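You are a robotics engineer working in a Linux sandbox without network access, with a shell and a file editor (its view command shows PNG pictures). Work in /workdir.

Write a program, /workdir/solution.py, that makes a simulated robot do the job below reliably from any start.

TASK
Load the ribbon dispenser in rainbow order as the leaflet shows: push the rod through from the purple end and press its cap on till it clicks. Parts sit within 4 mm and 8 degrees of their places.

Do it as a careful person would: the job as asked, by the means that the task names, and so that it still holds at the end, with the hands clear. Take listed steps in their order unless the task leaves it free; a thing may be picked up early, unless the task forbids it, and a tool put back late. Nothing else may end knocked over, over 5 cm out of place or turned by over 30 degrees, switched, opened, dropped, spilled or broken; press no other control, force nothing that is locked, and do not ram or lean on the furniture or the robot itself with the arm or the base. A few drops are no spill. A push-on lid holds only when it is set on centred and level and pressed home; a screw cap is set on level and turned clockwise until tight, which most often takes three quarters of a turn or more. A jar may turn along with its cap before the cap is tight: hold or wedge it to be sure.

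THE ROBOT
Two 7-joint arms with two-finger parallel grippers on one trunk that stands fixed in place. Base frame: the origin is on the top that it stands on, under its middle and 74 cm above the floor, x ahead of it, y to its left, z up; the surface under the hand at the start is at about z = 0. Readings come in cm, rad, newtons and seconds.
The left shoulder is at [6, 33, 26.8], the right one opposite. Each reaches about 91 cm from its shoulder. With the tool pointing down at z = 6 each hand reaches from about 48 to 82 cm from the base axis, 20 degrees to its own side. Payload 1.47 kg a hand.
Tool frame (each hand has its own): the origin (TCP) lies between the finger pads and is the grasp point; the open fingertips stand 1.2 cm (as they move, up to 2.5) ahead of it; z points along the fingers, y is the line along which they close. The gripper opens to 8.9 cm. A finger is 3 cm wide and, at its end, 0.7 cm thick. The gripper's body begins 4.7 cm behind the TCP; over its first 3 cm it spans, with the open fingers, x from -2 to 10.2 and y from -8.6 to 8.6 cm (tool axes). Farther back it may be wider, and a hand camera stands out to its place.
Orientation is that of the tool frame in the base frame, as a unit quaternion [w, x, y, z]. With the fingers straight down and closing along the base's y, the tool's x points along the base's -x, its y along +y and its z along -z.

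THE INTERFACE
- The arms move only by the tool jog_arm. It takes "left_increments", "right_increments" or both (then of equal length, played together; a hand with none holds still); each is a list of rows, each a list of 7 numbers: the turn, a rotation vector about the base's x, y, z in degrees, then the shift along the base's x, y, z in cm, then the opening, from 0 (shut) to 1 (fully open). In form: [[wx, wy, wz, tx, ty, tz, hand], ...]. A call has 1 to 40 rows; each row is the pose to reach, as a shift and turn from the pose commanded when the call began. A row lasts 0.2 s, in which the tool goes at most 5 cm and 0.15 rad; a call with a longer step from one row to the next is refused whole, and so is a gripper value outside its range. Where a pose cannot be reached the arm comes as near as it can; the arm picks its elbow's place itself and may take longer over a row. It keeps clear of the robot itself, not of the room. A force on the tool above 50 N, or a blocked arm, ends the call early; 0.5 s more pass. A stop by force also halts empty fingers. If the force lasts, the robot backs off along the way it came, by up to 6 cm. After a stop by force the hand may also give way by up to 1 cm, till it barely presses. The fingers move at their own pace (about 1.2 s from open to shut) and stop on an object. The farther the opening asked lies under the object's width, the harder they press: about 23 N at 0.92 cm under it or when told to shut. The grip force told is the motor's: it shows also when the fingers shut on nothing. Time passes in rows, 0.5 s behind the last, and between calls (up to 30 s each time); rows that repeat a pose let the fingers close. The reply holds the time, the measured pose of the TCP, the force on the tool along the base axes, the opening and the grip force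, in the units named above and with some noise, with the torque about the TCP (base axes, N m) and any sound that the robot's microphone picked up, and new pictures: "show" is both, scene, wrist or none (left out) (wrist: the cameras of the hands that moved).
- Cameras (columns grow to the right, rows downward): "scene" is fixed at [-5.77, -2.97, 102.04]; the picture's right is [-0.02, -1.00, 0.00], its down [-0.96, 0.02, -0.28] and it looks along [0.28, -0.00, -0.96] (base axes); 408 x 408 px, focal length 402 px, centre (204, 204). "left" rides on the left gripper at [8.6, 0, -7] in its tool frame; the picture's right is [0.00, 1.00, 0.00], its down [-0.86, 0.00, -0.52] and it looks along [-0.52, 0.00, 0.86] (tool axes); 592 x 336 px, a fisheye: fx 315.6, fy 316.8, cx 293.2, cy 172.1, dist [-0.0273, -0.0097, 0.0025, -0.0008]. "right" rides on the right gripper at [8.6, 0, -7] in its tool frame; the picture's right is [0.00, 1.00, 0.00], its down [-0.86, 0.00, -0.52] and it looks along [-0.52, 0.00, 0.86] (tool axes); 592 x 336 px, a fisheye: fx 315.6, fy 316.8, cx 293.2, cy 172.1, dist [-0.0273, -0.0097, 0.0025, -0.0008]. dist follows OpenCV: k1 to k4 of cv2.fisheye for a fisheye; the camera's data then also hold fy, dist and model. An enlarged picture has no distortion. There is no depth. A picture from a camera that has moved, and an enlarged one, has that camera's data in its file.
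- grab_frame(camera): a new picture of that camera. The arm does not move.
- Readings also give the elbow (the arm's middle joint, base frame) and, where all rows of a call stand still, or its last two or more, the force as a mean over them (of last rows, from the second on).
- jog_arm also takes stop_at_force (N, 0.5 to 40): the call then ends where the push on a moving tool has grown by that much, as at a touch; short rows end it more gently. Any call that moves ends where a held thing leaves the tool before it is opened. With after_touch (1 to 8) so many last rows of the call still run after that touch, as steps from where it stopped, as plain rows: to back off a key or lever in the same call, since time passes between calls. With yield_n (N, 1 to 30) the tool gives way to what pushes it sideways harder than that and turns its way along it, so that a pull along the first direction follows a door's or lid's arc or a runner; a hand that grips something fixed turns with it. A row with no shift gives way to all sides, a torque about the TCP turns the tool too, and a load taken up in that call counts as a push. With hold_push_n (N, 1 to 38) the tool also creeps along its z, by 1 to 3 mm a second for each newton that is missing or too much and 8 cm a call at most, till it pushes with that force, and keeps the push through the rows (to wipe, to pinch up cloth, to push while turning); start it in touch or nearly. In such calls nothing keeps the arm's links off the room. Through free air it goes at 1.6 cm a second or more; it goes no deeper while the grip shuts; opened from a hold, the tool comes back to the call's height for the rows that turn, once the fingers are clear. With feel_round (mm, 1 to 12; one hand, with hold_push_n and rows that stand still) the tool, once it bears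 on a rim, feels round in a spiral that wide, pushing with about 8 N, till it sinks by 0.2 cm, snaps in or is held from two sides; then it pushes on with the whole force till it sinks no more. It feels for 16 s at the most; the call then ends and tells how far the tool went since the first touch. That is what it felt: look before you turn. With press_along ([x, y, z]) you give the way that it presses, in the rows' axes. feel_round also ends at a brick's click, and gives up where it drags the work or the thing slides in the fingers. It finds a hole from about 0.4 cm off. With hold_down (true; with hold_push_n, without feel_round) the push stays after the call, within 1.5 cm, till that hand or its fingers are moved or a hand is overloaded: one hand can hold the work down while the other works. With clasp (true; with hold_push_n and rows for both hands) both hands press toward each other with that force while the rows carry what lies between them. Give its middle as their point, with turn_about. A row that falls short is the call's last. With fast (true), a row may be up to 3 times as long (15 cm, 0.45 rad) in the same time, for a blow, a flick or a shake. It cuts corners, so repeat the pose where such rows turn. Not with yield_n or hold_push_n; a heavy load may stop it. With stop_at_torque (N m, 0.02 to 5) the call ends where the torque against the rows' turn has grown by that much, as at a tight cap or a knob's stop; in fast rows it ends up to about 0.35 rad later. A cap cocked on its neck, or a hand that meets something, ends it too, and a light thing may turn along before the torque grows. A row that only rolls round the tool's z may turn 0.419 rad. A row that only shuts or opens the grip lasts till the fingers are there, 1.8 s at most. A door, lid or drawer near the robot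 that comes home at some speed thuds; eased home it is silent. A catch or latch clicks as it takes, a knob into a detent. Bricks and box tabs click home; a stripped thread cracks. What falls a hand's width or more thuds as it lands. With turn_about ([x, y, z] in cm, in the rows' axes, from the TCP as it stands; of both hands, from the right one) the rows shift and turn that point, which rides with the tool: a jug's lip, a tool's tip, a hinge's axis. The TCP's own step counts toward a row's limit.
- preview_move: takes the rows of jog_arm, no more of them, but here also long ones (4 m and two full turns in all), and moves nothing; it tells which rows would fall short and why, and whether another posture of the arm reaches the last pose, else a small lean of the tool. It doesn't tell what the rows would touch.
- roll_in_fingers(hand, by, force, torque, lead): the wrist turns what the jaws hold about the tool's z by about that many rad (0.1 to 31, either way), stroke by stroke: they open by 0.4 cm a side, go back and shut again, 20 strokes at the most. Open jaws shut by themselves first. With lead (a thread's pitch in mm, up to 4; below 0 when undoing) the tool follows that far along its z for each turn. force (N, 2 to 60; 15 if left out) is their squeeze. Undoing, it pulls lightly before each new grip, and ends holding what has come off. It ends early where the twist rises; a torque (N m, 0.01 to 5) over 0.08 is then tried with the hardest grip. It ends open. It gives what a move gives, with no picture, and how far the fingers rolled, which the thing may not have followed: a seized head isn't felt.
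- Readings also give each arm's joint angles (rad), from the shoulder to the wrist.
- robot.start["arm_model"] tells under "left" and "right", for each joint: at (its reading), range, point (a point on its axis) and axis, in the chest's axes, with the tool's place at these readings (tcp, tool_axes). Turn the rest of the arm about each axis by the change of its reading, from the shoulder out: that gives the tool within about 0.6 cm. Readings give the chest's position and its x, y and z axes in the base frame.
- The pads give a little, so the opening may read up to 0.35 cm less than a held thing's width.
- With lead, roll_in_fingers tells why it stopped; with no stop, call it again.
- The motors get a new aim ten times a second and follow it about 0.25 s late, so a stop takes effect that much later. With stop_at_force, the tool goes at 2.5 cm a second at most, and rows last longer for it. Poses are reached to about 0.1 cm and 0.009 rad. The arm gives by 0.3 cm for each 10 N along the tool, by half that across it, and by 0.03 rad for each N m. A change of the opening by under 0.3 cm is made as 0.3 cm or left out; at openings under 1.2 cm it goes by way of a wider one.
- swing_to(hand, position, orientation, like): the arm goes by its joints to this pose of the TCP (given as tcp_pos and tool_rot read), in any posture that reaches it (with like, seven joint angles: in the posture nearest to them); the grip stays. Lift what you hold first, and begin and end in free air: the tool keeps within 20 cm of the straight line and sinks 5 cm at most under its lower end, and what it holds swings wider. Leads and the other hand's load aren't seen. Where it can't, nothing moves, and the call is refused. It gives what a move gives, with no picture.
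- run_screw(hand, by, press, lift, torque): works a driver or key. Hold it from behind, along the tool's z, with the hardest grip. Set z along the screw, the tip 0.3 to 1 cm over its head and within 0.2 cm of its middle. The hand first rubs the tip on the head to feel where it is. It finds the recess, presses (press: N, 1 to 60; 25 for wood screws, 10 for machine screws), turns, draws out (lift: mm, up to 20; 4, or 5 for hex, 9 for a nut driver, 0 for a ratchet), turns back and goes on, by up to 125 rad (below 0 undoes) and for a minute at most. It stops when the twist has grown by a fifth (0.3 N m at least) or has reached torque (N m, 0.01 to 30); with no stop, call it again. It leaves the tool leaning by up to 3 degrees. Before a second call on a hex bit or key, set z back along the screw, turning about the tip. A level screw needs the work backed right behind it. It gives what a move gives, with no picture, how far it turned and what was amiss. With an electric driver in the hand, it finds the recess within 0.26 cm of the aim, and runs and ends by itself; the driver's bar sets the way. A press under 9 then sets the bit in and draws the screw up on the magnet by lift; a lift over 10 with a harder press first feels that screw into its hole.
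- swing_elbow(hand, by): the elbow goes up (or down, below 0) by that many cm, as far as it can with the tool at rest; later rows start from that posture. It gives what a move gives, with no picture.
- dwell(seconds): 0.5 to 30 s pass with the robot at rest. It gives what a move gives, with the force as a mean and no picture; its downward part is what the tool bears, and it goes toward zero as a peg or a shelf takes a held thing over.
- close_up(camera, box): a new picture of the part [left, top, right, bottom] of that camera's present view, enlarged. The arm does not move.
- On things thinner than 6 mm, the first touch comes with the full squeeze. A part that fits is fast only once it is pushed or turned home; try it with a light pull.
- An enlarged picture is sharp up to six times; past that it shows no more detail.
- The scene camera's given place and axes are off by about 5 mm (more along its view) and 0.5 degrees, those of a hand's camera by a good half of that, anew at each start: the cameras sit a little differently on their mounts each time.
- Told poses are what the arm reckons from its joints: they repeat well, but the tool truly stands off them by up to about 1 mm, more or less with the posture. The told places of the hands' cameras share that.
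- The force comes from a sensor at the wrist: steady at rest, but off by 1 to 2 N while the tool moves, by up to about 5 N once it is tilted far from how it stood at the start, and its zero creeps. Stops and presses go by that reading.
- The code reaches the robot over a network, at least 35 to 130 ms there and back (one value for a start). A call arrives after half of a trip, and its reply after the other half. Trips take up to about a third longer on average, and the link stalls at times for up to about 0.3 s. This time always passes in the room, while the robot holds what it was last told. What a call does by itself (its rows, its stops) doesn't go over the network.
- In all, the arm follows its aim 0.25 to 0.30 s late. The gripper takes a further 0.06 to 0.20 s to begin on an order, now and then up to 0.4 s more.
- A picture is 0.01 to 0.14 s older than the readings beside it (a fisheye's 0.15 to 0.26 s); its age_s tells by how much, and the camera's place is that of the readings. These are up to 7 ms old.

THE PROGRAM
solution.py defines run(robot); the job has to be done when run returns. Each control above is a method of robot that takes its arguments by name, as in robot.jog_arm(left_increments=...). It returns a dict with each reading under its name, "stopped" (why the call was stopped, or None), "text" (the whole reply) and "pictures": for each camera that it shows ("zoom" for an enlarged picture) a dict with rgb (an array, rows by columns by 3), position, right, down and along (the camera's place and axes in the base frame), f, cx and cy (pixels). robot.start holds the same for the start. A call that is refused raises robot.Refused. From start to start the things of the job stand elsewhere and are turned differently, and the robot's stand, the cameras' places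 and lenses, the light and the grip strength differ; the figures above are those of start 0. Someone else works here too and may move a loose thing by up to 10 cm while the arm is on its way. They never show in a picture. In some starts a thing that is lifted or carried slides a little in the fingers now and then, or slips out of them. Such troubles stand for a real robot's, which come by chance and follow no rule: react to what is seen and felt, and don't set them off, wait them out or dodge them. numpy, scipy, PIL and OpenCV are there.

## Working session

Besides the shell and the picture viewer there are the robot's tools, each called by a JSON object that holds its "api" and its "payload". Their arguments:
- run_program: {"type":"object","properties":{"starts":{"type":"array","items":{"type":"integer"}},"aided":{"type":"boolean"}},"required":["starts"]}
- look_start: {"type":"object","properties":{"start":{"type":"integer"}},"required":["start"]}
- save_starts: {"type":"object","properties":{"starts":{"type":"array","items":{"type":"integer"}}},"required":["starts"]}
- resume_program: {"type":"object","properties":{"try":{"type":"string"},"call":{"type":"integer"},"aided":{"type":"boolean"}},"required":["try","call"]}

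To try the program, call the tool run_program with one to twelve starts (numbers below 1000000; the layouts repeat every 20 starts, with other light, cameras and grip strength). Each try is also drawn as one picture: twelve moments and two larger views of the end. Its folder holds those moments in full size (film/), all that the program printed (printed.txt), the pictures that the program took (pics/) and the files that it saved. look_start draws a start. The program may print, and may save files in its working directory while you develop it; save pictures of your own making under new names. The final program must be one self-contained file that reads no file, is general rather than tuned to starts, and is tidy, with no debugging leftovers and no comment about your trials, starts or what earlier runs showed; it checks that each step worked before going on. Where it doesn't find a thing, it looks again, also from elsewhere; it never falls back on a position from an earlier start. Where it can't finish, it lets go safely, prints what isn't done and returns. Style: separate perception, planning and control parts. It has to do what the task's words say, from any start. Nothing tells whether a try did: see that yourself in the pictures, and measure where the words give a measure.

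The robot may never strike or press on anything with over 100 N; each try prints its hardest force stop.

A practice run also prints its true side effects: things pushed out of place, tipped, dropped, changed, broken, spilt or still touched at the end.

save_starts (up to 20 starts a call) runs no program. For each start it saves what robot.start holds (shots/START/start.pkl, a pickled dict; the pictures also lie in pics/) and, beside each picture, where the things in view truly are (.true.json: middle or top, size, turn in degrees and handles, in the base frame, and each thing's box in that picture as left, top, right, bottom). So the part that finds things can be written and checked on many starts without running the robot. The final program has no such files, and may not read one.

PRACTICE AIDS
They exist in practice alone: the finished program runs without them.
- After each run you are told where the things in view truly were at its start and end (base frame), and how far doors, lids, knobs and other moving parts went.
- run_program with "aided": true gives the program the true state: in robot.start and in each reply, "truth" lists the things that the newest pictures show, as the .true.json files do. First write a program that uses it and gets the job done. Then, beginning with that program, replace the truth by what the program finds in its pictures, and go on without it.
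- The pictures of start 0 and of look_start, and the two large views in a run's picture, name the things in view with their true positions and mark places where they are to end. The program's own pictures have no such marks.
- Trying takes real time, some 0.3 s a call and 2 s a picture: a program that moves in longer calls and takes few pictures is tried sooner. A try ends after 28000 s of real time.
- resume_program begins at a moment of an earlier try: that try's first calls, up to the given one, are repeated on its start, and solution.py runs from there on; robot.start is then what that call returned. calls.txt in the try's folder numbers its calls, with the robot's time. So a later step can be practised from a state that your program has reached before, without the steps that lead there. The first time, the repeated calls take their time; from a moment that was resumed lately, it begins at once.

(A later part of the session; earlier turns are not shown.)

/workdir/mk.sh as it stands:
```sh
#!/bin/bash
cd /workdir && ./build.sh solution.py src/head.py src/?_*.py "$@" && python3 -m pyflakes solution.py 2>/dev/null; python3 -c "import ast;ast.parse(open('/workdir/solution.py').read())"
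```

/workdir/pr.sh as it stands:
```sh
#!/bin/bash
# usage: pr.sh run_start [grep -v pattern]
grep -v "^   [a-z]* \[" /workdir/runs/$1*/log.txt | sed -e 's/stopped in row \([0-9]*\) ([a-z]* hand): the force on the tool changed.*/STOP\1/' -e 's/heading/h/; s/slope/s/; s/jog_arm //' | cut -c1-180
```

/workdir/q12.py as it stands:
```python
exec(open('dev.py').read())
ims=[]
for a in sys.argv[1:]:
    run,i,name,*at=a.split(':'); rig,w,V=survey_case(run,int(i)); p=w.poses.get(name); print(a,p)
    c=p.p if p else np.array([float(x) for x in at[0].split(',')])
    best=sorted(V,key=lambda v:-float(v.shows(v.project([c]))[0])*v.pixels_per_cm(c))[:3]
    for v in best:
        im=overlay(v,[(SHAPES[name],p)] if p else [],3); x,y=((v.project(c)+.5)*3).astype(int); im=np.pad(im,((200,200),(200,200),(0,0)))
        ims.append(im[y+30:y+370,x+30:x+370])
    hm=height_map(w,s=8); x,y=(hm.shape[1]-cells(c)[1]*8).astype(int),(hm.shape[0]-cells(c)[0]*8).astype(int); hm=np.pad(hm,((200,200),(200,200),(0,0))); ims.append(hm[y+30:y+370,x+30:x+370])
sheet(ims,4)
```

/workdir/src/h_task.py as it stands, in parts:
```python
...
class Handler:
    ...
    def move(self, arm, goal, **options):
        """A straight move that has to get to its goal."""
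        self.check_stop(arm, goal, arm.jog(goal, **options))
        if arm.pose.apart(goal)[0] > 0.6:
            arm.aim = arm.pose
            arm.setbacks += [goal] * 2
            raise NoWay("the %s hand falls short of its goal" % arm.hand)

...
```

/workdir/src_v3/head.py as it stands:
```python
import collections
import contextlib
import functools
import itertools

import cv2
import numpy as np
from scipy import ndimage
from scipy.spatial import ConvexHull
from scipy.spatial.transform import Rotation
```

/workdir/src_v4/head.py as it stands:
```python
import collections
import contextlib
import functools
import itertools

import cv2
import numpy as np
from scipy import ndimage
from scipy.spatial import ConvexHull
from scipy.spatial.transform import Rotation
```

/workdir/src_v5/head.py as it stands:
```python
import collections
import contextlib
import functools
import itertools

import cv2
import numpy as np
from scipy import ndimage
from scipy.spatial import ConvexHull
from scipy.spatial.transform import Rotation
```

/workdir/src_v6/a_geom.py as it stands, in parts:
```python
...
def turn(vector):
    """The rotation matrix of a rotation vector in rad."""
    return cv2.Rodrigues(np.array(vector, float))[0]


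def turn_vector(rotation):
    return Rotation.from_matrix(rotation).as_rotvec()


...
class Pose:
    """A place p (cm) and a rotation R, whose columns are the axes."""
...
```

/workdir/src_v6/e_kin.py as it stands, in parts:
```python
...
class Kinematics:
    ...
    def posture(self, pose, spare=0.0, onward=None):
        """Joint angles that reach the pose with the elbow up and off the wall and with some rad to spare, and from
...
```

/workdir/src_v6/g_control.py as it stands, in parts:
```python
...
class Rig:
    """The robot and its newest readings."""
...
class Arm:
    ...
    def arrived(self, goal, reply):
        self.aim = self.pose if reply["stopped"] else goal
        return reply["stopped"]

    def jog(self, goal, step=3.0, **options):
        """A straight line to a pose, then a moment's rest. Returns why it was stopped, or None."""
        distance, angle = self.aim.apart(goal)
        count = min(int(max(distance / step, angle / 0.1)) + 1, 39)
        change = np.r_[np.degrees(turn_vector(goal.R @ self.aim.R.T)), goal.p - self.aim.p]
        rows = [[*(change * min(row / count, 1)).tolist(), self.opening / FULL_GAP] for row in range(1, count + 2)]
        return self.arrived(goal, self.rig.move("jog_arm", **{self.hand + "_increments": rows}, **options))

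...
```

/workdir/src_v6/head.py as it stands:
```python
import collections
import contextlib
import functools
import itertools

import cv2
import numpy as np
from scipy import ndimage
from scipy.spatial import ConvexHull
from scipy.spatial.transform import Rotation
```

```bash
cd /workdir; ./pr.sh 036_start62 | awk '/DROP red/{p=1} p' | head -50; echo ......; ./pr.sh 036_start62 | awk '/DROP cap/{p++} p>1' | grep -v "^  fit.*cradle" | head -130
```

```text
DROP red [36.75 19.43 11.25] h -96.6 s 1.1
Trouble: dropped.
#75 cpu60 survey 6
  seated () missing []
#75 cpu125 place_cradle 
#75 cpu125 load_spool red
#75 cpu132 approach red left c0.0 -> [32.00 0.00 2.70] h -90.0 s 0.0
  fit003 #79 red [39.01 15.63 2.40] h -3.6 s 52.1 moved [ 0.06 -0.14  0.27] sup [0.9] err [-0.2   0.02  0.08] -26.6
  fit004 #81 red [39.03 15.64 2.40] h -3.6 s 52.1 moved [ 0.01  0.01 -0.01] sup [0.9] err [-0.19  0.03  0.08] -26.6
   #83 t184 left p[40.09 15.59  4.05] f[0.4 0.1 0.1] gap 6.96  
  fit005 #87 red [39.10 15.58 10.88] h -2.1 s 51.9 moved [ 0.08 -0.03 -0.02] sup [0.89] err [-0.08 -0.02  0.06] -25.1
#87 cpu133 lay_down left 
#87 OPEN [40.10 15.58 12.50] h 174.5 s 2.9
#88 OPEN [32.00 -1.88 12.50] h 89.2 s 55.0
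Trouble: swing_to was refused: it found no way there; nothing moved.
#88 cpu135 put_back left
#88 cpu138 lay_down left 
#88 OPEN [37.79 11.15 14.50] h 174.5 s 2.9
#89 OPEN [32.49 -1.82 12.50] h 104.2 s 55.0
Trouble: swing_to was refused: it found no way there; nothing moved.
#89 cpu139 put_back left
#89 cpu142 lay_down left 
#89 OPEN [35.49 6.71 16.50] h 174.5 s 2.9
#90 OPEN [31.52 -1.82 12.50] h 74.2 s 55.0
Trouble: swing_to was refused: it found no way there; nothing moved.
#90 cpu143 put_back left
#90 cpu146 lay_down left 
#90 OPEN [33.18 2.27 18.50] h 174.5 s 2.9
#91 OPEN [32.00 -5.88 12.50] h 89.2 s 55.0
Trouble: swing_to was refused: it found no way there; nothing moved.
#91 cpu147 put_back left
#91 cpu149 lay_down left 
#91 OPEN [32.00 0.00 20.50] h 174.5 s 2.9
#92 OPEN [30.00 -3.88 12.50] h 89.2 s 55.0
  fit006 #95 red [30.01 -2.10 12.24] h -89.9 s 0.2 moved [ 0.08  0.06 -0.06] sup [0.9] err [ 0.    0.01 -0.06] 0.1
   #96 t227 left p[29.96 -3.8   3.75] f[-0.1  1.   0.4] gap 5.35  
   #97 t230 left p[29.95 -3.83  2.92] f[-0.3  1.3  0.8] gap 5.35 STOP11
#97 cpu151 let_go left
  fit007 #100 red [30.04 -1.99 2.67] h -90.0 s -0.3 moved [-0.01  0.04 -0.03] sup [0.85] err [-0.11  0.04 -0.03] -0.0
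#126 cpu157 survey 6
  seated () missing []
#126 cpu201 place_cradle 
#126 cpu235 approach cradle left c0.0 -> [30.00 12.00 0.00] h -90.0 s 0.0
  fit008 #130 cradle [34.13 16.25 -0.10] h -93.5 s 0.2 moved [ 0.23 -0.02 -0.1 ] sup [0.64] err [ 0.15 -0.06 -0.1 ] 0.5
  fit009 #130 cradle [34.13 16.25 -0.10] h -93.5 s 0.1 moved [-0.02 -0.02  0.02] sup [0.64] err [ 0.14 -0.06 -0.11] 0.5
  fit010 #130 cradle [34.13 16.25 -0.10] h -93.5 s 0.2 moved [-0.27 -0.02 -0.1 ] sup [0.64] err [ 0.15 -0.06 -0.1 ] 0.5
  fit011 #130 cradle [34.27 16.73 0.15] h -95.0 s -0.1 moved [0.24 0.09 0.15] sup [0.04] err [-0.33  0.04  0.15] -1.0
  fit012 #130 cradle [34.13 16.25 -0.10] h -93.5 s 0.2 moved [ 0.23 -0.62 -0.1 ] sup [0.64] err [ 0.15 -0.06 -0.1 ] 0.5
  fit013 #130 cradle [34.13 16.25 -0.10] h -93.5 s 0.2 moved [ 0.23  0.58 -0.1 ] sup [0.64] err [ 0.15 -0.06 -0.1 ] 0.5
  fit014 #132 cradle [34.22 16.24 -0.07] h -93.5 s 0.2 moved [ 0.01  0.09 -0.07] sup [0.67] err [ 0.15  0.03 -0.07] 0.5
......
DROP cap [30.05 25.10 10.76] h -126.8 s -0.8
   #537 t1023 left p[30.36 25.77 12.59] f[ 0.1  0.2 -0.3] gap 3.04  {'heard': 'thud'}
Trouble: dropped.
#564 cpu471 survey 6
  seated ('red', 'orange', 'yellow', 'green', 'blue', 'rod') missing []
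#564 cpu540 place_cradle 
#564 cpu540 press_cap 
Trouble: no hand can bring the cap to its place.
#588 cpu545 survey 6
  seated ('red', 'orange', 'yellow', 'green', 'blue', 'rod') missing []
#588 cpu583 place_cradle 
#588 cpu590 approach cradle left c0.0 -> [32.00 0.00 0.00] h -90.0 s 0.0
   #596 t1168 left p[30.   12.56  3.55] f[ 0.   0.1 -0.2] gap 7.56  
#600 cpu595 lay_down left 
   #604 t1186 left p[31.93 -0.04  4.41] f[-0.1  0.5 -5.6] gap 5.98  
   #605 t1189 left p[31.92 -0.03  3.54] f[-0.2  0.6 -6.1] gap 5.98 STOP13
#605 cpu599 let_go left
#608 cpu600 press_cap 
#608 cpu605 approach cap left c0.0 -> [32.00 14.00 1.21] h -90.0 s 0.0
  fit178 #612 cap [56.22 6.26 6.49] h -34.2 s 9.6 moved [-0.05 -0.02 -0.1 ] sup [0.15] err [30.25 -0.72  0.24] 2.8 end 0 1.00
  fit179 #612 cap [56.61 6.37 5.44] h -40.8 s 10.5 moved [-0.1  -0.03 -0.34] sup [0.11] err [30.16  3.04 -1.28] -3.8 end 1 0.90
  fit180 #612 cap [56.36 6.02 6.05] h -28.6 s 24.2 moved [-0.37 -0.42 -0.37] sup [0.32] err [29.17 -3.76 -7.78] 8.4 end 1 0.35
  fit181 #612 cap [55.75 5.92 6.66] h -33.6 s 9.7 moved [ 0.35 -0.27  0.44] sup [0.33] err [30.07 -1.57  0.38] 3.4 end 0 1.00
  fit182 #612 cap [55.97 6.14 7.07] h -40.6 s 8.2 moved [-0.06 -0.38  0.5 ] sup [0.13] err [30.09  2.36  1.61] -3.6 end 0 1.00
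  fit183 #612 cap [56.10 6.23 6.08] h -38.9 s 4.9 moved [-0.19  0.24 -0.3 ] sup [0.25] err [29.97  1.61  2.33] -1.9 end 0 1.00
Trouble: the cap is not as expected.
#639 cpu613 survey 6
  seated ('red', 'orange', 'yellow', 'green', 'blue', 'rod') missing []
#639 cpu657 place_cradle 
#639 cpu657 press_cap 
#639 cpu658 approach cap left c0.0 -> [31.92 11.76 3.93] h -89.8 s -0.0
  fit184 #643 cap [32.00 23.62 1.08] h -126.8 s -0.1 moved [-0.06  0.01  0.19] sup [0.85] err [-0.01 -0.01 -0.12] -89.8 end -1 0.80
  fit185 #645 cap [31.97 23.57 1.09] h -126.7 s -0.2 moved [0.05 0.   0.01] sup [0.91] err [ 0.04 -0.01 -0.11] -89.7 end -1 0.85
   #647 t1285 left p[32.41 24.07  2.91] f[-0.4  0.3 -0.7] gap 4.03  
  fit186 #651 cap [31.94 23.54 10.69] h -126.7 s -0.2 moved [-0.02  0.    0.  ] sup [0.9] err [-0.05  0.01 -0.11] -89.7 end -1 0.85
   #660 t1305 right p[ 31.92 -12.5    5.78] f[-0.8  0.3  0.9] gap 0.00  
   #661 t1307 right p[ 31.93 -11.5    5.74] f[-0.8  0.   0.7] gap 0.00  
   #664 t1312 left p[31.93 12.65  6.  ] f[ 0.2  0.3 -0.6] gap 2.42  
  fit189 #665 cap [31.93 12.38 4.29] h -89.8 s 0.2 moved [-0.38 -0.    0.1 ] sup [0.91] err [-0.08 -0.07 -0.11] -89.8 end -1 0.87
Trouble: the cap has slid in the fingers.
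#668 cpu662 put_back left
#668 cpu662 lay_down left 
  fit190 #672 cap [31.98 23.53 10.80] h -126.6 s -0.4 moved [-0.01  0.04  0.  ] sup [0.86] err [-0.01 -0.04 -0.1 ] -89.6 end -1 0.88
   #673 t1327 left p[32.08 23.76  3.57] f[ 0.1  0.4 -0.5] gap 2.42  
   #674 t1330 left p[32.1  23.79  2.83] f[ 0.1  0.1 -0.9] gap 2.42 STOP10
#674 cpu663 let_go left
  fit191 #677 cap [32.01 23.57 1.11] h -126.6 s -0.2 moved [-0.02  0.03  0.02] sup [0.84] err [-0.06 -0.03 -0.09] -89.6 end -1 0.81
#703 cpu667 survey 6
  seated ('red', 'orange', 'yellow', 'green', 'blue', 'rod') missing []
#703 cpu710 place_cradle 
#703 cpu710 press_cap 
#703 cpu711 approach cap left c0.0 -> [31.91 11.74 3.90] h -89.9 s 0.0
  fit192 #707 cap [31.99 23.60 1.06] h -126.6 s -0.2 moved [-0.1   0.    0.16] sup [0.85] err [-0.07 -0.07 -0.14] -89.6 end -1 0.80
  fit193 #709 cap [31.99 23.56 1.14] h -126.6 s -0.2 moved [0.03 0.02 0.08] sup [0.92] err [-0.04 -0.05 -0.06] -89.6 end -1 0.85
   #711 t1410 left p[32.39 24.09  2.93] f[ 0.1  0.5 -0.7] gap 3.95  
  fit194 #715 cap [31.92 23.50 10.70] h -126.8 s -0.2 moved [ 0.06  0.04 -0.05] sup [0.9] err [-0.01  0.01 -0.1 ] -89.8 end -1 0.84
   #724 t1430 right p[ 31.94 -12.45   5.79] f[-0.7  0.   0.8] gap 0.00  
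   #725 t1432 right p[ 31.96 -11.5    5.71] f[-0.8  0.   0.7] gap 0.00  
   #728 t1437 left p[31.89 12.59  5.94] f[ 0.3 -0.1 -1.2] gap 2.42  
  fit197 #729 cap [31.86 11.89 4.12] h -90.0 s -0.2 moved [-0.01 -0.07  0.02] sup [0.9] err [-0.09 -0.04 -0.08] -90.0 end -1 0.88
   #731 t1444 left p[31.99  9.58  5.91] f[ 0.2  0.1 -1. ] gap 2.42  
   #732 both [31.95  9.5   5.86] f[ 0.1  2.7 -0.9] [ 31.93 -11.41   5.72] f[-1.2 -3.   1.8]  
   #733 both [31.9   9.5   5.88] f[ 0.1  4.9 -0.4] [ 31.94 -11.4    5.72] f[-0.5 -5.3  2.4]  
   #734 both [31.9   9.47  5.84] f[ 0.4  7.5 -0.4] [ 31.93 -11.39   5.73] f[-0.6 -7.   1.2]  
   #735 both [31.93  9.43  5.84] f[ 0.5 10.3  1.2] [ 31.95 -11.32   5.7 ] f[ -1.  -11.8   4.5] {'heard': 'snap'} 
   #736 both [31.95  9.45  5.82] f[-0.3  0.7 -0.8] [ 31.94 -11.33   5.7 ] f[-0.8 -0.8  1.1]  
#737 cpu714 let_go left
  fit199 #743 cap [31.94 8.81 3.99] h -90.0 s -0.4 moved [-0.01 -0.02 -0.12] sup [0.86] err [-0.11 -0.06 -0.11] -90.0 end -1 0.96
  fit201 #745 rod [31.96 -8.54 4.08] h 89.9 s -0.2 moved [-0.1  -0.   -0.15] sup [0.89] err [ 0.01  0.03 -0.05] 20.9
The dispenser is loaded.
```

```bash
cd /workdir; ./pr.sh 036_start60 | head -60 | cut -c1-150; ls runs/036_start62/survey*; grep -A8 "^#564 cpu" runs/036_start62/log.txt | head -12; python3 q12.py 036_start62:7:none:32,23.6,1.2 036_start62:7:cap 036_start71:2:green; sed -n 178,190p runs/036_start68/calls.txt; ls runs/036_start68 | grep -v "^fit"
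```

```text
#32 cpu8 survey 6
  seated () missing []
#32 cpu32 place_cradle 
#32 cpu58 approach cradle right c1.0 -> [42.00 6.00 0.00] h 105.0 s 0.0
  fit000 #36 cradle [11.97 -6.51 -0.04] h 72.3 s 0.1 moved [ 0.04  0.04 -0.04] sup [0.81] err [-0.05  0.12 -0.04] 0.3
  fit001 #38 cradle [11.99 -6.45 0.02] h 72.9 s 0.0 moved [0.06 0.   0.02] sup [0.17] err [6.54 0.35 0.02] -0.1
  fit002 #38 cradle [12.01 -7.19 0.04] h 72.7 s -0.0 moved [-0.08 -0.01 -0.08] sup [0.26] err [5.83 0.13 0.04] -0.3
  fit003 #38 cradle [12.09 -6.10 -0.02] h 73.0 s 0.0 moved [-0.08  0.01 -0.02] sup [0.19] err [ 6.89  0.35 -0.02] -0.0
  fit004 #38 cradle [11.79 -7.10 0.00] h 72.8 s -0.0 moved [-0.12 -0.01  0.  ] sup [0.17] err [5.86 0.36 0.  ] -0.2
  fit005 #38 cradle [11.50 -6.31 -0.00] h 72.9 s 0.0 moved [ 0.05 -0.09 -0.  ] sup [0.17] err [ 6.53  0.85 -0.  ] -0.1
  fit006 #38 cradle [12.50 -6.64 -0.04] h 71.7 s 0.0 moved [ 0.04  0.06 -0.04] sup [0.15] err [ 6.51 -0.06 -0.05] -1.3
Trouble: the cradle is not as expected.
#65 cpu66 survey 6
  seated () missing []
#65 cpu93 place_cradle 
#65 cpu120 approach cradle left c0.0 -> [42.00 6.00 0.00] h 105.0 s 0.0
#65 OPEN [44.00 34.00 32.00] h 90.0 s 0.0
#66 OPEN [9.70 -15.02 12.50] h 72.9 s -0.0
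Trouble: the left hand falls short of its goal.
#94 cpu127 survey 6
  seated () missing []
#94 cpu152 place_cradle 
#94 cpu182 approach cradle right c0.0 -> [42.00 6.00 0.00] h 105.0 s 0.0
  fit007 #98 cradle [9.63 -14.97 -0.04] h 72.9 s -0.1 moved [ 0.03  0.06 -0.04] sup [0.65] err [-0.02  0.17 -0.04] -0.1
  fit008 #98 cradle [9.63 -14.97 -0.04] h 72.9 s -0.1 moved [-0.04 -0.02 -0.04] sup [0.66] err [-0.02  0.17 -0.04] -0.1
  fit009 #98 cradle [9.63 -14.97 -0.04] h 72.9 s -0.1 moved [-0.47  0.06 -0.04] sup [0.65] err [-0.02  0.17 -0.04] -0.1
  fit010 #98 cradle [9.63 -14.97 -0.04] h 72.9 s -0.1 moved [ 0.53  0.06 -0.04] sup [0.66] err [-0.02  0.17 -0.04] -0.1
  fit011 #98 cradle [9.63 -14.97 -0.04] h 72.9 s -0.1 moved [ 0.03 -0.54 -0.04] sup [0.65] err [-0.02  0.17 -0.04] -0.1
  fit012 #98 cradle [10.11 -15.09 -0.02] h 72.9 s -0.0 moved [ 0.06  0.16 -0.02] sup [0.32] err [ 0.   -0.33 -0.02] -0.1
  fit013 #100 cradle [9.65 -14.95 -0.06] h 72.9 s -0.1 moved [ 0.02 -0.02 -0.06] sup [0.64] err [ 0.    0.16 -0.06] -0.1
  fit014 #100 cradle [9.65 -14.95 -0.06] h 72.9 s -0.1 moved [-0.06 -0.02 -0.06] sup [0.64] err [ 0.    0.16 -0.06] -0.1
  fit015 #100 cradle [9.86 -14.46 0.20] h 72.9 s 0.0 moved [ 0.06 -0.07  0.2 ] sup [0.03] err [0.53 0.1  0.2 ] -0.1
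  fit016 #100 cradle [9.59 -15.31 0.17] h 73.0 s -0.1 moved [ 0.16 -0.07  0.17] sup [0.03] err [-0.36  0.11  0.17] -0.0
  fit017 #100 cradle [9.07 -14.67 0.02] h 72.9 s 0.3 moved [0.12 0.02 0.02] sup [0.29] err [0.08 0.79 0.02] -0.1
  fit018 #100 cradle [10.26 -15.04 0.02] h 72.9 s 0.3 moved [ 0.13 -0.03  0.02] sup [0.3] err [ 0.09 -0.45  0.02] -0.1
   #102 t232 right p[  9.81 -14.47   3.94] f[0.5 0.3 0.7] gap 7.60  
  fit019 #106 cradle [9.58 -14.90 8.54] h 72.8 s 0.2 moved [-0.01  0.11  0.07] sup [0.62] err [-0.04  0.11 -0.06] -0.2
  fit020 #106 cradle [9.58 -14.88 8.56] h 72.8 s 0.2 moved [-0.   -0.04 -0.  ] sup [0.59] err [-0.03  0.11 -0.04] -0.2
  fit021 #106 cradle [9.58 -14.87 8.46] h 72.8 s 0.7 moved [0.16 0.11 0.57] sup [0.67] err [-0.05  0.11 -0.14] -0.2
  fit022 #106 cradle [9.59 -14.89 8.56] h 72.8 s 0.2 moved [-0.16  0.1  -0.49] sup [0.59] err [-0.03  0.11 -0.04] -0.2
  fit023 #106 cradle [9.77 -14.59 8.21] h 72.8 s -1.9 moved [-0.25  0.02 -0.1 ] sup [0.] err [ 0.42  0.03 -0.38] -0.2
  fit024 #106 cradle [9.54 -15.26 8.63] h 72.1 s 1.3 moved [0.21 0.04 0.01] sup [0.05] err [-0.46  0.02  0.04] -0.9
#106 cpu188 lay_down right 
  fit025 #109 cradle [41.96 6.01 8.45] h 105.0 s 0.1 moved [ 0.05 -0.    0.01] sup [0.69] err [ 0.17  0.2  -0.15] 0.0
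  fit026 #109 cradle [41.96 6.02 8.45] h 105.0 s 0.1 moved [-0.03 -0.    0.01] sup [0.69] err [ 0.17  0.2  -0.15] 0.0
  fit027 #109 cradle [41.96 6.01 8.45] h 105.0 s 0.1 moved [ 0.21 -0.    0.58] sup [0.69] err [ 0.17  0.2  -0.15] 0.0
  fit028 #109 cradle [41.98 5.98 8.52] h 105.1 s -0.4 moved [-0.15 -0.01 -0.5 ] sup [0.66] err [ 0.16  0.19 -0.08] 0.1
  fit029 #109 cradle [41.75 6.61 8.42] h 104.9 s 0.5 moved [0.1  0.05 0.13] sup [0.07] err [ 0.77  0.25 -0.19] -0.1
  fit030 #109 cradle [42.12 5.47 8.54] h 105.2 s 0.7 moved [ 0.06 -0.02 -0.07] sup [0.06] err [-0.42  0.18 -0.06] 0.2
   #110 t249 right p[41.96  6.4   4.82] f[ 0.5  0.  -3.4] gap 6.01  
   #111 t252 right p[42.02  6.42  3.88] f[ 0.5  0.6 -2.6] gap 6.01 STOP12
#111 cpu191 let_go right
  fit031 #114 cradle [42.01 5.95 -0.05] h 105.0 s 0.0 moved [-0.05  0.   -0.05] sup [0.63] err [ 0.09  0.17 -0.05] -0.0
  fit032 #114 cradle [42.01 5.94 -0.06] h 105.0 s -0.0 moved [0.02 0.   0.06] sup [0.64] err [ 0.09  0.17 -0.06] -0.0
  fit033 #114 cradle [42.01 5.95 -0.05] h 105.0 s 0.0 moved [-0.55  0.   -0.05] sup [0.63] err [ 0.09  0.17 -0.05] -0.0
  fit034 #114 cradle [42.01 5.95 -0.05] h 105.0 s 0.0 moved [ 0.45  0.   -0.05] sup [0.64] err [ 0.09  0.17 -0.05] -0.0
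  fit035 #114 cradle [41.52 5.81 -0.06] h 104.9 s 0.0 moved [-0.06 -0.09 -0.06] sup [0.29] err [ 0.09  0.68 -0.06] -0.1
  fit036 #114 cradle [42.49 6.09 -0.04] h 105.0 s 0.1 moved [-0.04  0.1  -0.04] sup [0.31] err [ 0.1  -0.33 -0.04] -0.0
#114 cpu193 load_spool red
#114 cpu194 approach red right c0.0 -> [43.36 0.92 4.14] h 105.0 s -0.0
runs/036_start62/survey032.pkl
runs/036_start62/survey075.pkl
runs/036_start62/survey126.pkl
runs/036_start62/survey271.pkl
runs/036_start62/survey412.pkl
runs/036_start62/survey521.pkl
runs/036_start62/survey564.pkl
runs/036_start62/survey588.pkl
runs/036_start62/survey639.pkl
runs/036_start62/survey703.pkl
#564 cpu471 survey 6
  seated ('red', 'orange', 'yellow', 'green', 'blue', 'rod') missing []
   cradle [29.93 12.89 -0.24] heading -89.9 slope -0.2
   cap [56.24 6.21 6.36] heading -39.7 slope 11.0
#564 cpu540 place_cradle 
#564 cpu540 press_cap 
Trouble: no hand can bring the cap to its place.
#588 cpu545 survey 6
  seated ('red', 'orange', 'yellow', 'green', 'blue', 'rod') missing []
   cradle [29.91 12.86 -0.26] heading -89.9 slope -0.2
   cap [56.21 6.19 6.57] heading -39.8 slope 10.3
#588 cpu583 place_cradle 
036_start62:7:none:32,23.6,1.2 None
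036_start62:7:cap [56.21 6.19 6.57] heading -39.8 slope 10.3
036_start71:2:green [15.74 39.57 2.53] heading 22.0 slope 0.8
178 351.5 s jog_arm
179 351.6 s close_up
180 353.7 s jog_arm
181 358.7 s jog_arm
182 364.1 s jog_arm
183 369.5 s jog_arm
184 375.1 s jog_arm
185 380.8 s jog_arm
186 386.0 s jog_arm
187 391.6 s jog_arm
188 429.9 s jog_arm
189 431.5 s jog_arm
190 432.7 s jog_arm
calls.txt
film
film.png
log.txt
pics
printed.txt
solution.py
survey032.pkl
survey075.pkl
survey167.pkl
```

View /workdir/v/m.png

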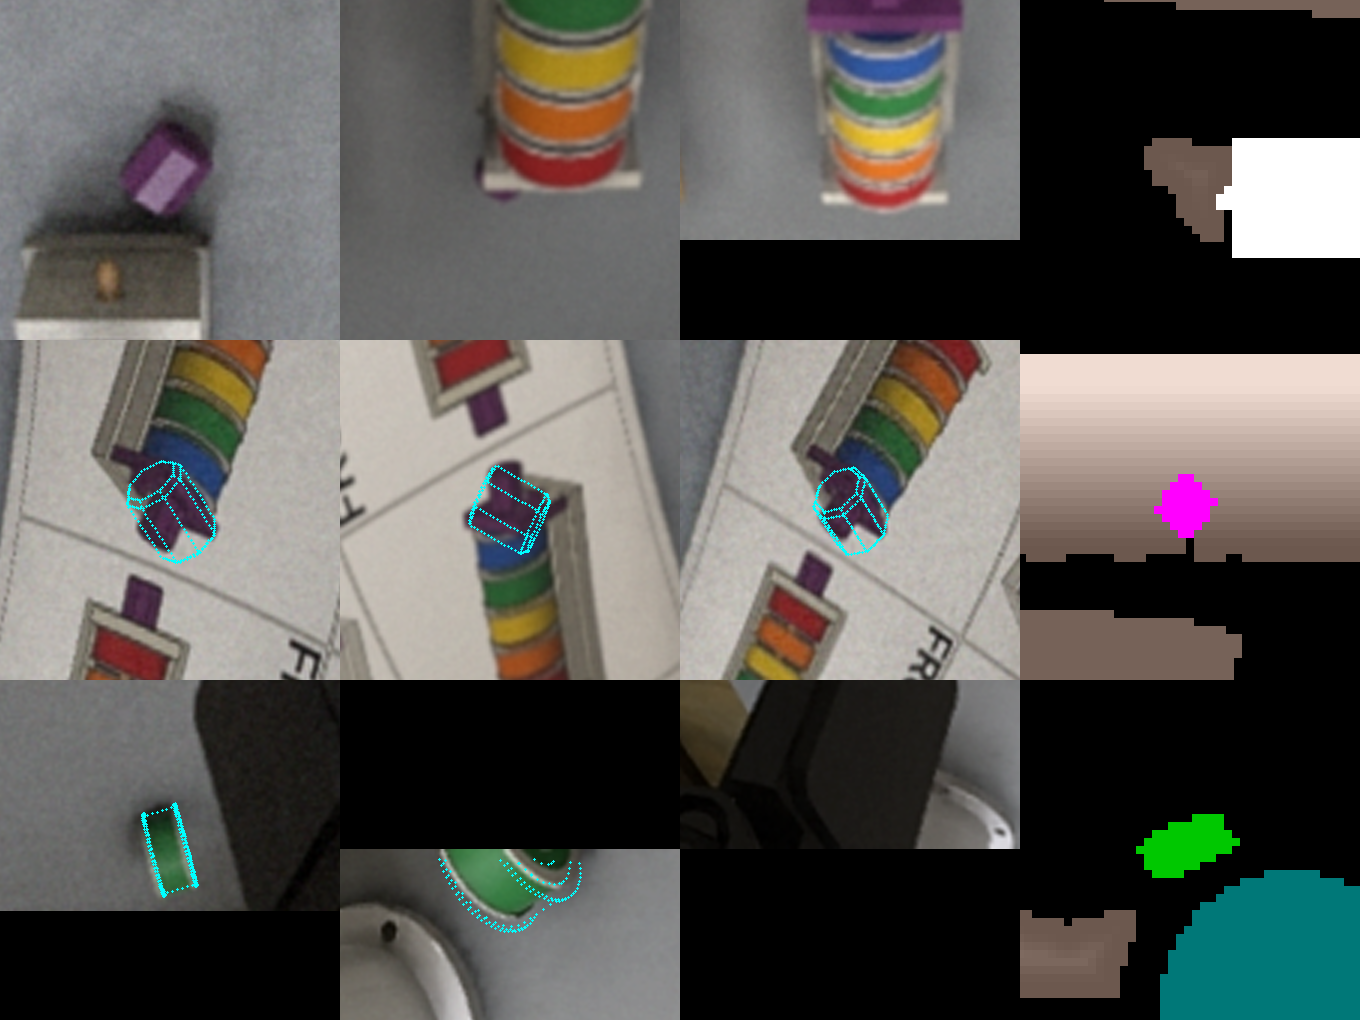

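```bash
cd /workdir; cat > t_probe.py <<'E'
def run(robot):
    np.set_printoptions(precision=2,suppress=True,linewidth=200)
    class S:
        def __init__(s): s.start=dict(robot.start); s.start['pictures']={h:robot.grab_frame(camera=h)['pictures'][h] for h in ('left','right')}
        def __getattr__(s,k): return getattr(robot,k)
    rig=Rig(S()); arm=rig.left; arm.opening=4.2; K=arm.kinematics
    print('now',arm.pose,arm.joints,'limits',K.limits.T)
    def tilted(p,yaw,t): return Pose(p,turn(Z*yaw)@turn(Y*-t)@np.diag([1.,-1,-1]))
    def preview(goal):
        d=np.r_[np.degrees(turn_vector(goal.R@arm.aim.R.T)),goal.p-arm.aim.p]
        r=robot.preview_move(left_increments=[[*(d*k/10).tolist(),4.2/8.9] for k in range(1,11)]); print('  preview:',r['text'][:500])
    def sw(goal,like=True):
        q=K.posture(goal); print('goal',goal,'q',q)
        try:
            o=np.roll(Rotation.from_matrix(goal.R).as_quat(),1).tolist()
            r=rig.move('swing_to',hand='left',position=goal.p.tolist(),orientation=o,**({'like':q.tolist()} if like else {})); arm.arrived(goal,r); print('  ok',arm.pose,arm.joints,r['stopped']); return True
        except Trouble as e: print('  ',e)
    g=tilted([22.04,-7.95,12.5],np.pi/2,np.pi/4)
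    preview(g); sw(g)
    sw(tilted([22.04,-7.95,12.5],np.pi/2,0)); preview(g)
    if not sw(g):
        print(arm.jog(g),arm.pose,arm.joints)
    g2=tilted([32,-1.88,12.5],np.pi/2,0.96); sw(g2); preview(g2)
    sw(tilted([38,-3,12.5],2.6,0)); sw(g2); sw(g)
E
./mk.sh t_probe.py
```

```text
(no output)
```

{"api": "resume_program", "payload": {"try": "036_start68", "call": 179, "aided": true}}

```text
start 68: the program ran to its end; ended at 364 s after 12 calls; force stops 0; side effects: spool blue is still touched; picture: runs/037_start68/film.png
truly, at the start (base frame, cm): dispenser cradle middle [33.3, 7.2, 2.9], turned -90.0 degrees; red ribbon spool middle [45.0, -5.9, 4.2], turned 2.0 degrees; orange ribbon spool middle [44.4, 9.7, 4.2], turned 2.0 degrees; yellow ribbon spool middle [45.2, -11.1, 4.2], turned 2.0 degrees; green ribbon spool middle [44.6, 4.5, 4.2], turned 2.0 degrees; blue ribbon spool middle [44.8, -0.7, 4.2], turned 2.0 degrees; wooden rod middle [32.6, -13.2, 2.0], turned 86.0 degrees; purple end cap middle [30.2, 24.2, 1.2], turned 101.0 degrees; rod rest middle [32.5, -13.6, 1.1], turned -94.0 degrees; spool rest middle [44.8, -0.7, 1.8], turned -88.0 degrees; leaflet middle [60.8, 3.4, 13.3], turned -89.0 degrees; letter a block middle [43.5, -38.8, 1.4], turned -87.0 degrees; thumb nut middle [29.0, -38.5, 0.6], turned 0.0 degrees
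truly, at the end (base frame, cm): dispenser cradle middle [33.3, 7.2, 2.9], turned -90.0 degrees; red ribbon spool middle [33.2, 12.3, 4.2], turned -180.0 degrees; orange ribbon spool middle [44.4, 9.7, 4.2], turned 2.0 degrees; yellow ribbon spool middle [45.3, -11.1, 4.2], turned 2.0 degrees; green ribbon spool middle [44.7, 4.5, 4.2], turned 2.0 degrees; blue ribbon spool middle [22.0, -6.1, 12.0], turned 0.0 degrees; wooden rod middle [32.6, -13.2, 2.0], turned 83.0 degrees; purple end cap middle [30.2, 24.2, 1.2], turned 101.0 degrees; rod rest middle [32.5, -13.6, 1.1], turned -94.0 degrees; spool rest middle [44.9, -0.7, 1.8], turned -88.0 degrees; letter a block middle [43.5, -38.8, 1.4], turned -87.0 degrees; letter o block middle [43.9, -44.0, 1.4], turned -94.0 degrees; letter k block middle [43.5, -49.2, 1.4], turned -90.0 degrees; thumb nut middle [29.0, -38.5, 0.6], turned 0.0 degrees; leaflet middle [60.9, -57.0, 13.3], turned -90.0 degrees; stamp mount middle [33.5, -57.0, 2.0], turned -90.0 degrees
now [38.35 -3.30 12.48] heading 150.7 slope -0.5 [ 1.04  0.42  0.05  1.83 -0.56  1.31 -2.29] limits [[-2.99 -1.96 -2.99  0.75 -2.99 -1.6  -2.75]
 [ 2.99  2.    2.99  3.1   2.99  3.05  2.75]]
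  preview: every row is in reach
goal [22.04 -7.95 12.50] heading 90.0 slope 45.0 q [ 1.68  0.71 -0.5   1.49  0.03  1.75  2.72]
   swing_to was refused: it found no way there; nothing moved
goal [22.04 -7.95 12.50] heading 90.0 slope 0.0 q [ 1.7   0.05 -0.5   2.31  0.04  0.79  2.74]
  ok [22.00 -7.91 12.52] heading 90.2 slope -0.1 [ 1.59  0.05 -0.4   2.31  0.02  0.79  2.75] None
  preview: every row is in reach
goal [22.04 -7.95 12.50] heading 90.0 slope 45.0 q [ 1.68  0.71 -0.5   1.49  0.03  1.75  2.72]
  ok [22.04 -7.95 12.57] heading 89.8 slope 44.7 [ 1.67  0.7  -0.48  1.49  0.02  1.75  2.73] None
goal [32.00 -1.88 12.50] heading 90.0 slope 55.0 q [ 1.33  0.74 -0.25  1.45 -0.25  1.83  2.68]
  ok [31.95 -1.87 12.53] heading 89.9 slope 55.1 [ 1.33  0.74 -0.26  1.45 -0.25  1.84  2.68] None
  preview: every row is in reach
goal [38.00 -3.00 12.50] heading 149.0 slope 0.0 q [ 0.36  0.19  0.5   2.15 -0.13  0.83 -2.75]
   swing_to was refused: it found no way there; nothing moved
goal [32.00 -1.88 12.50] heading 90.0 slope 55.0 q [ 1.33  0.74 -0.25  1.45 -0.25  1.83  2.68]
  ok [31.96 -1.86 12.49] heading 90.0 slope 55.1 [ 1.33  0.74 -0.26  1.45 -0.25  1.83  2.68] None
goal [22.04 -7.95 12.50] heading 90.0 slope 45.0 q [ 1.68  0.71 -0.5   1.49  0.03  1.75  2.72]
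  ok [22.02 -8.00 12.55] heading 89.8 slope 45.0 [ 1.66  0.71 -0.48  1.48  0.02  1.76  2.73] None
```

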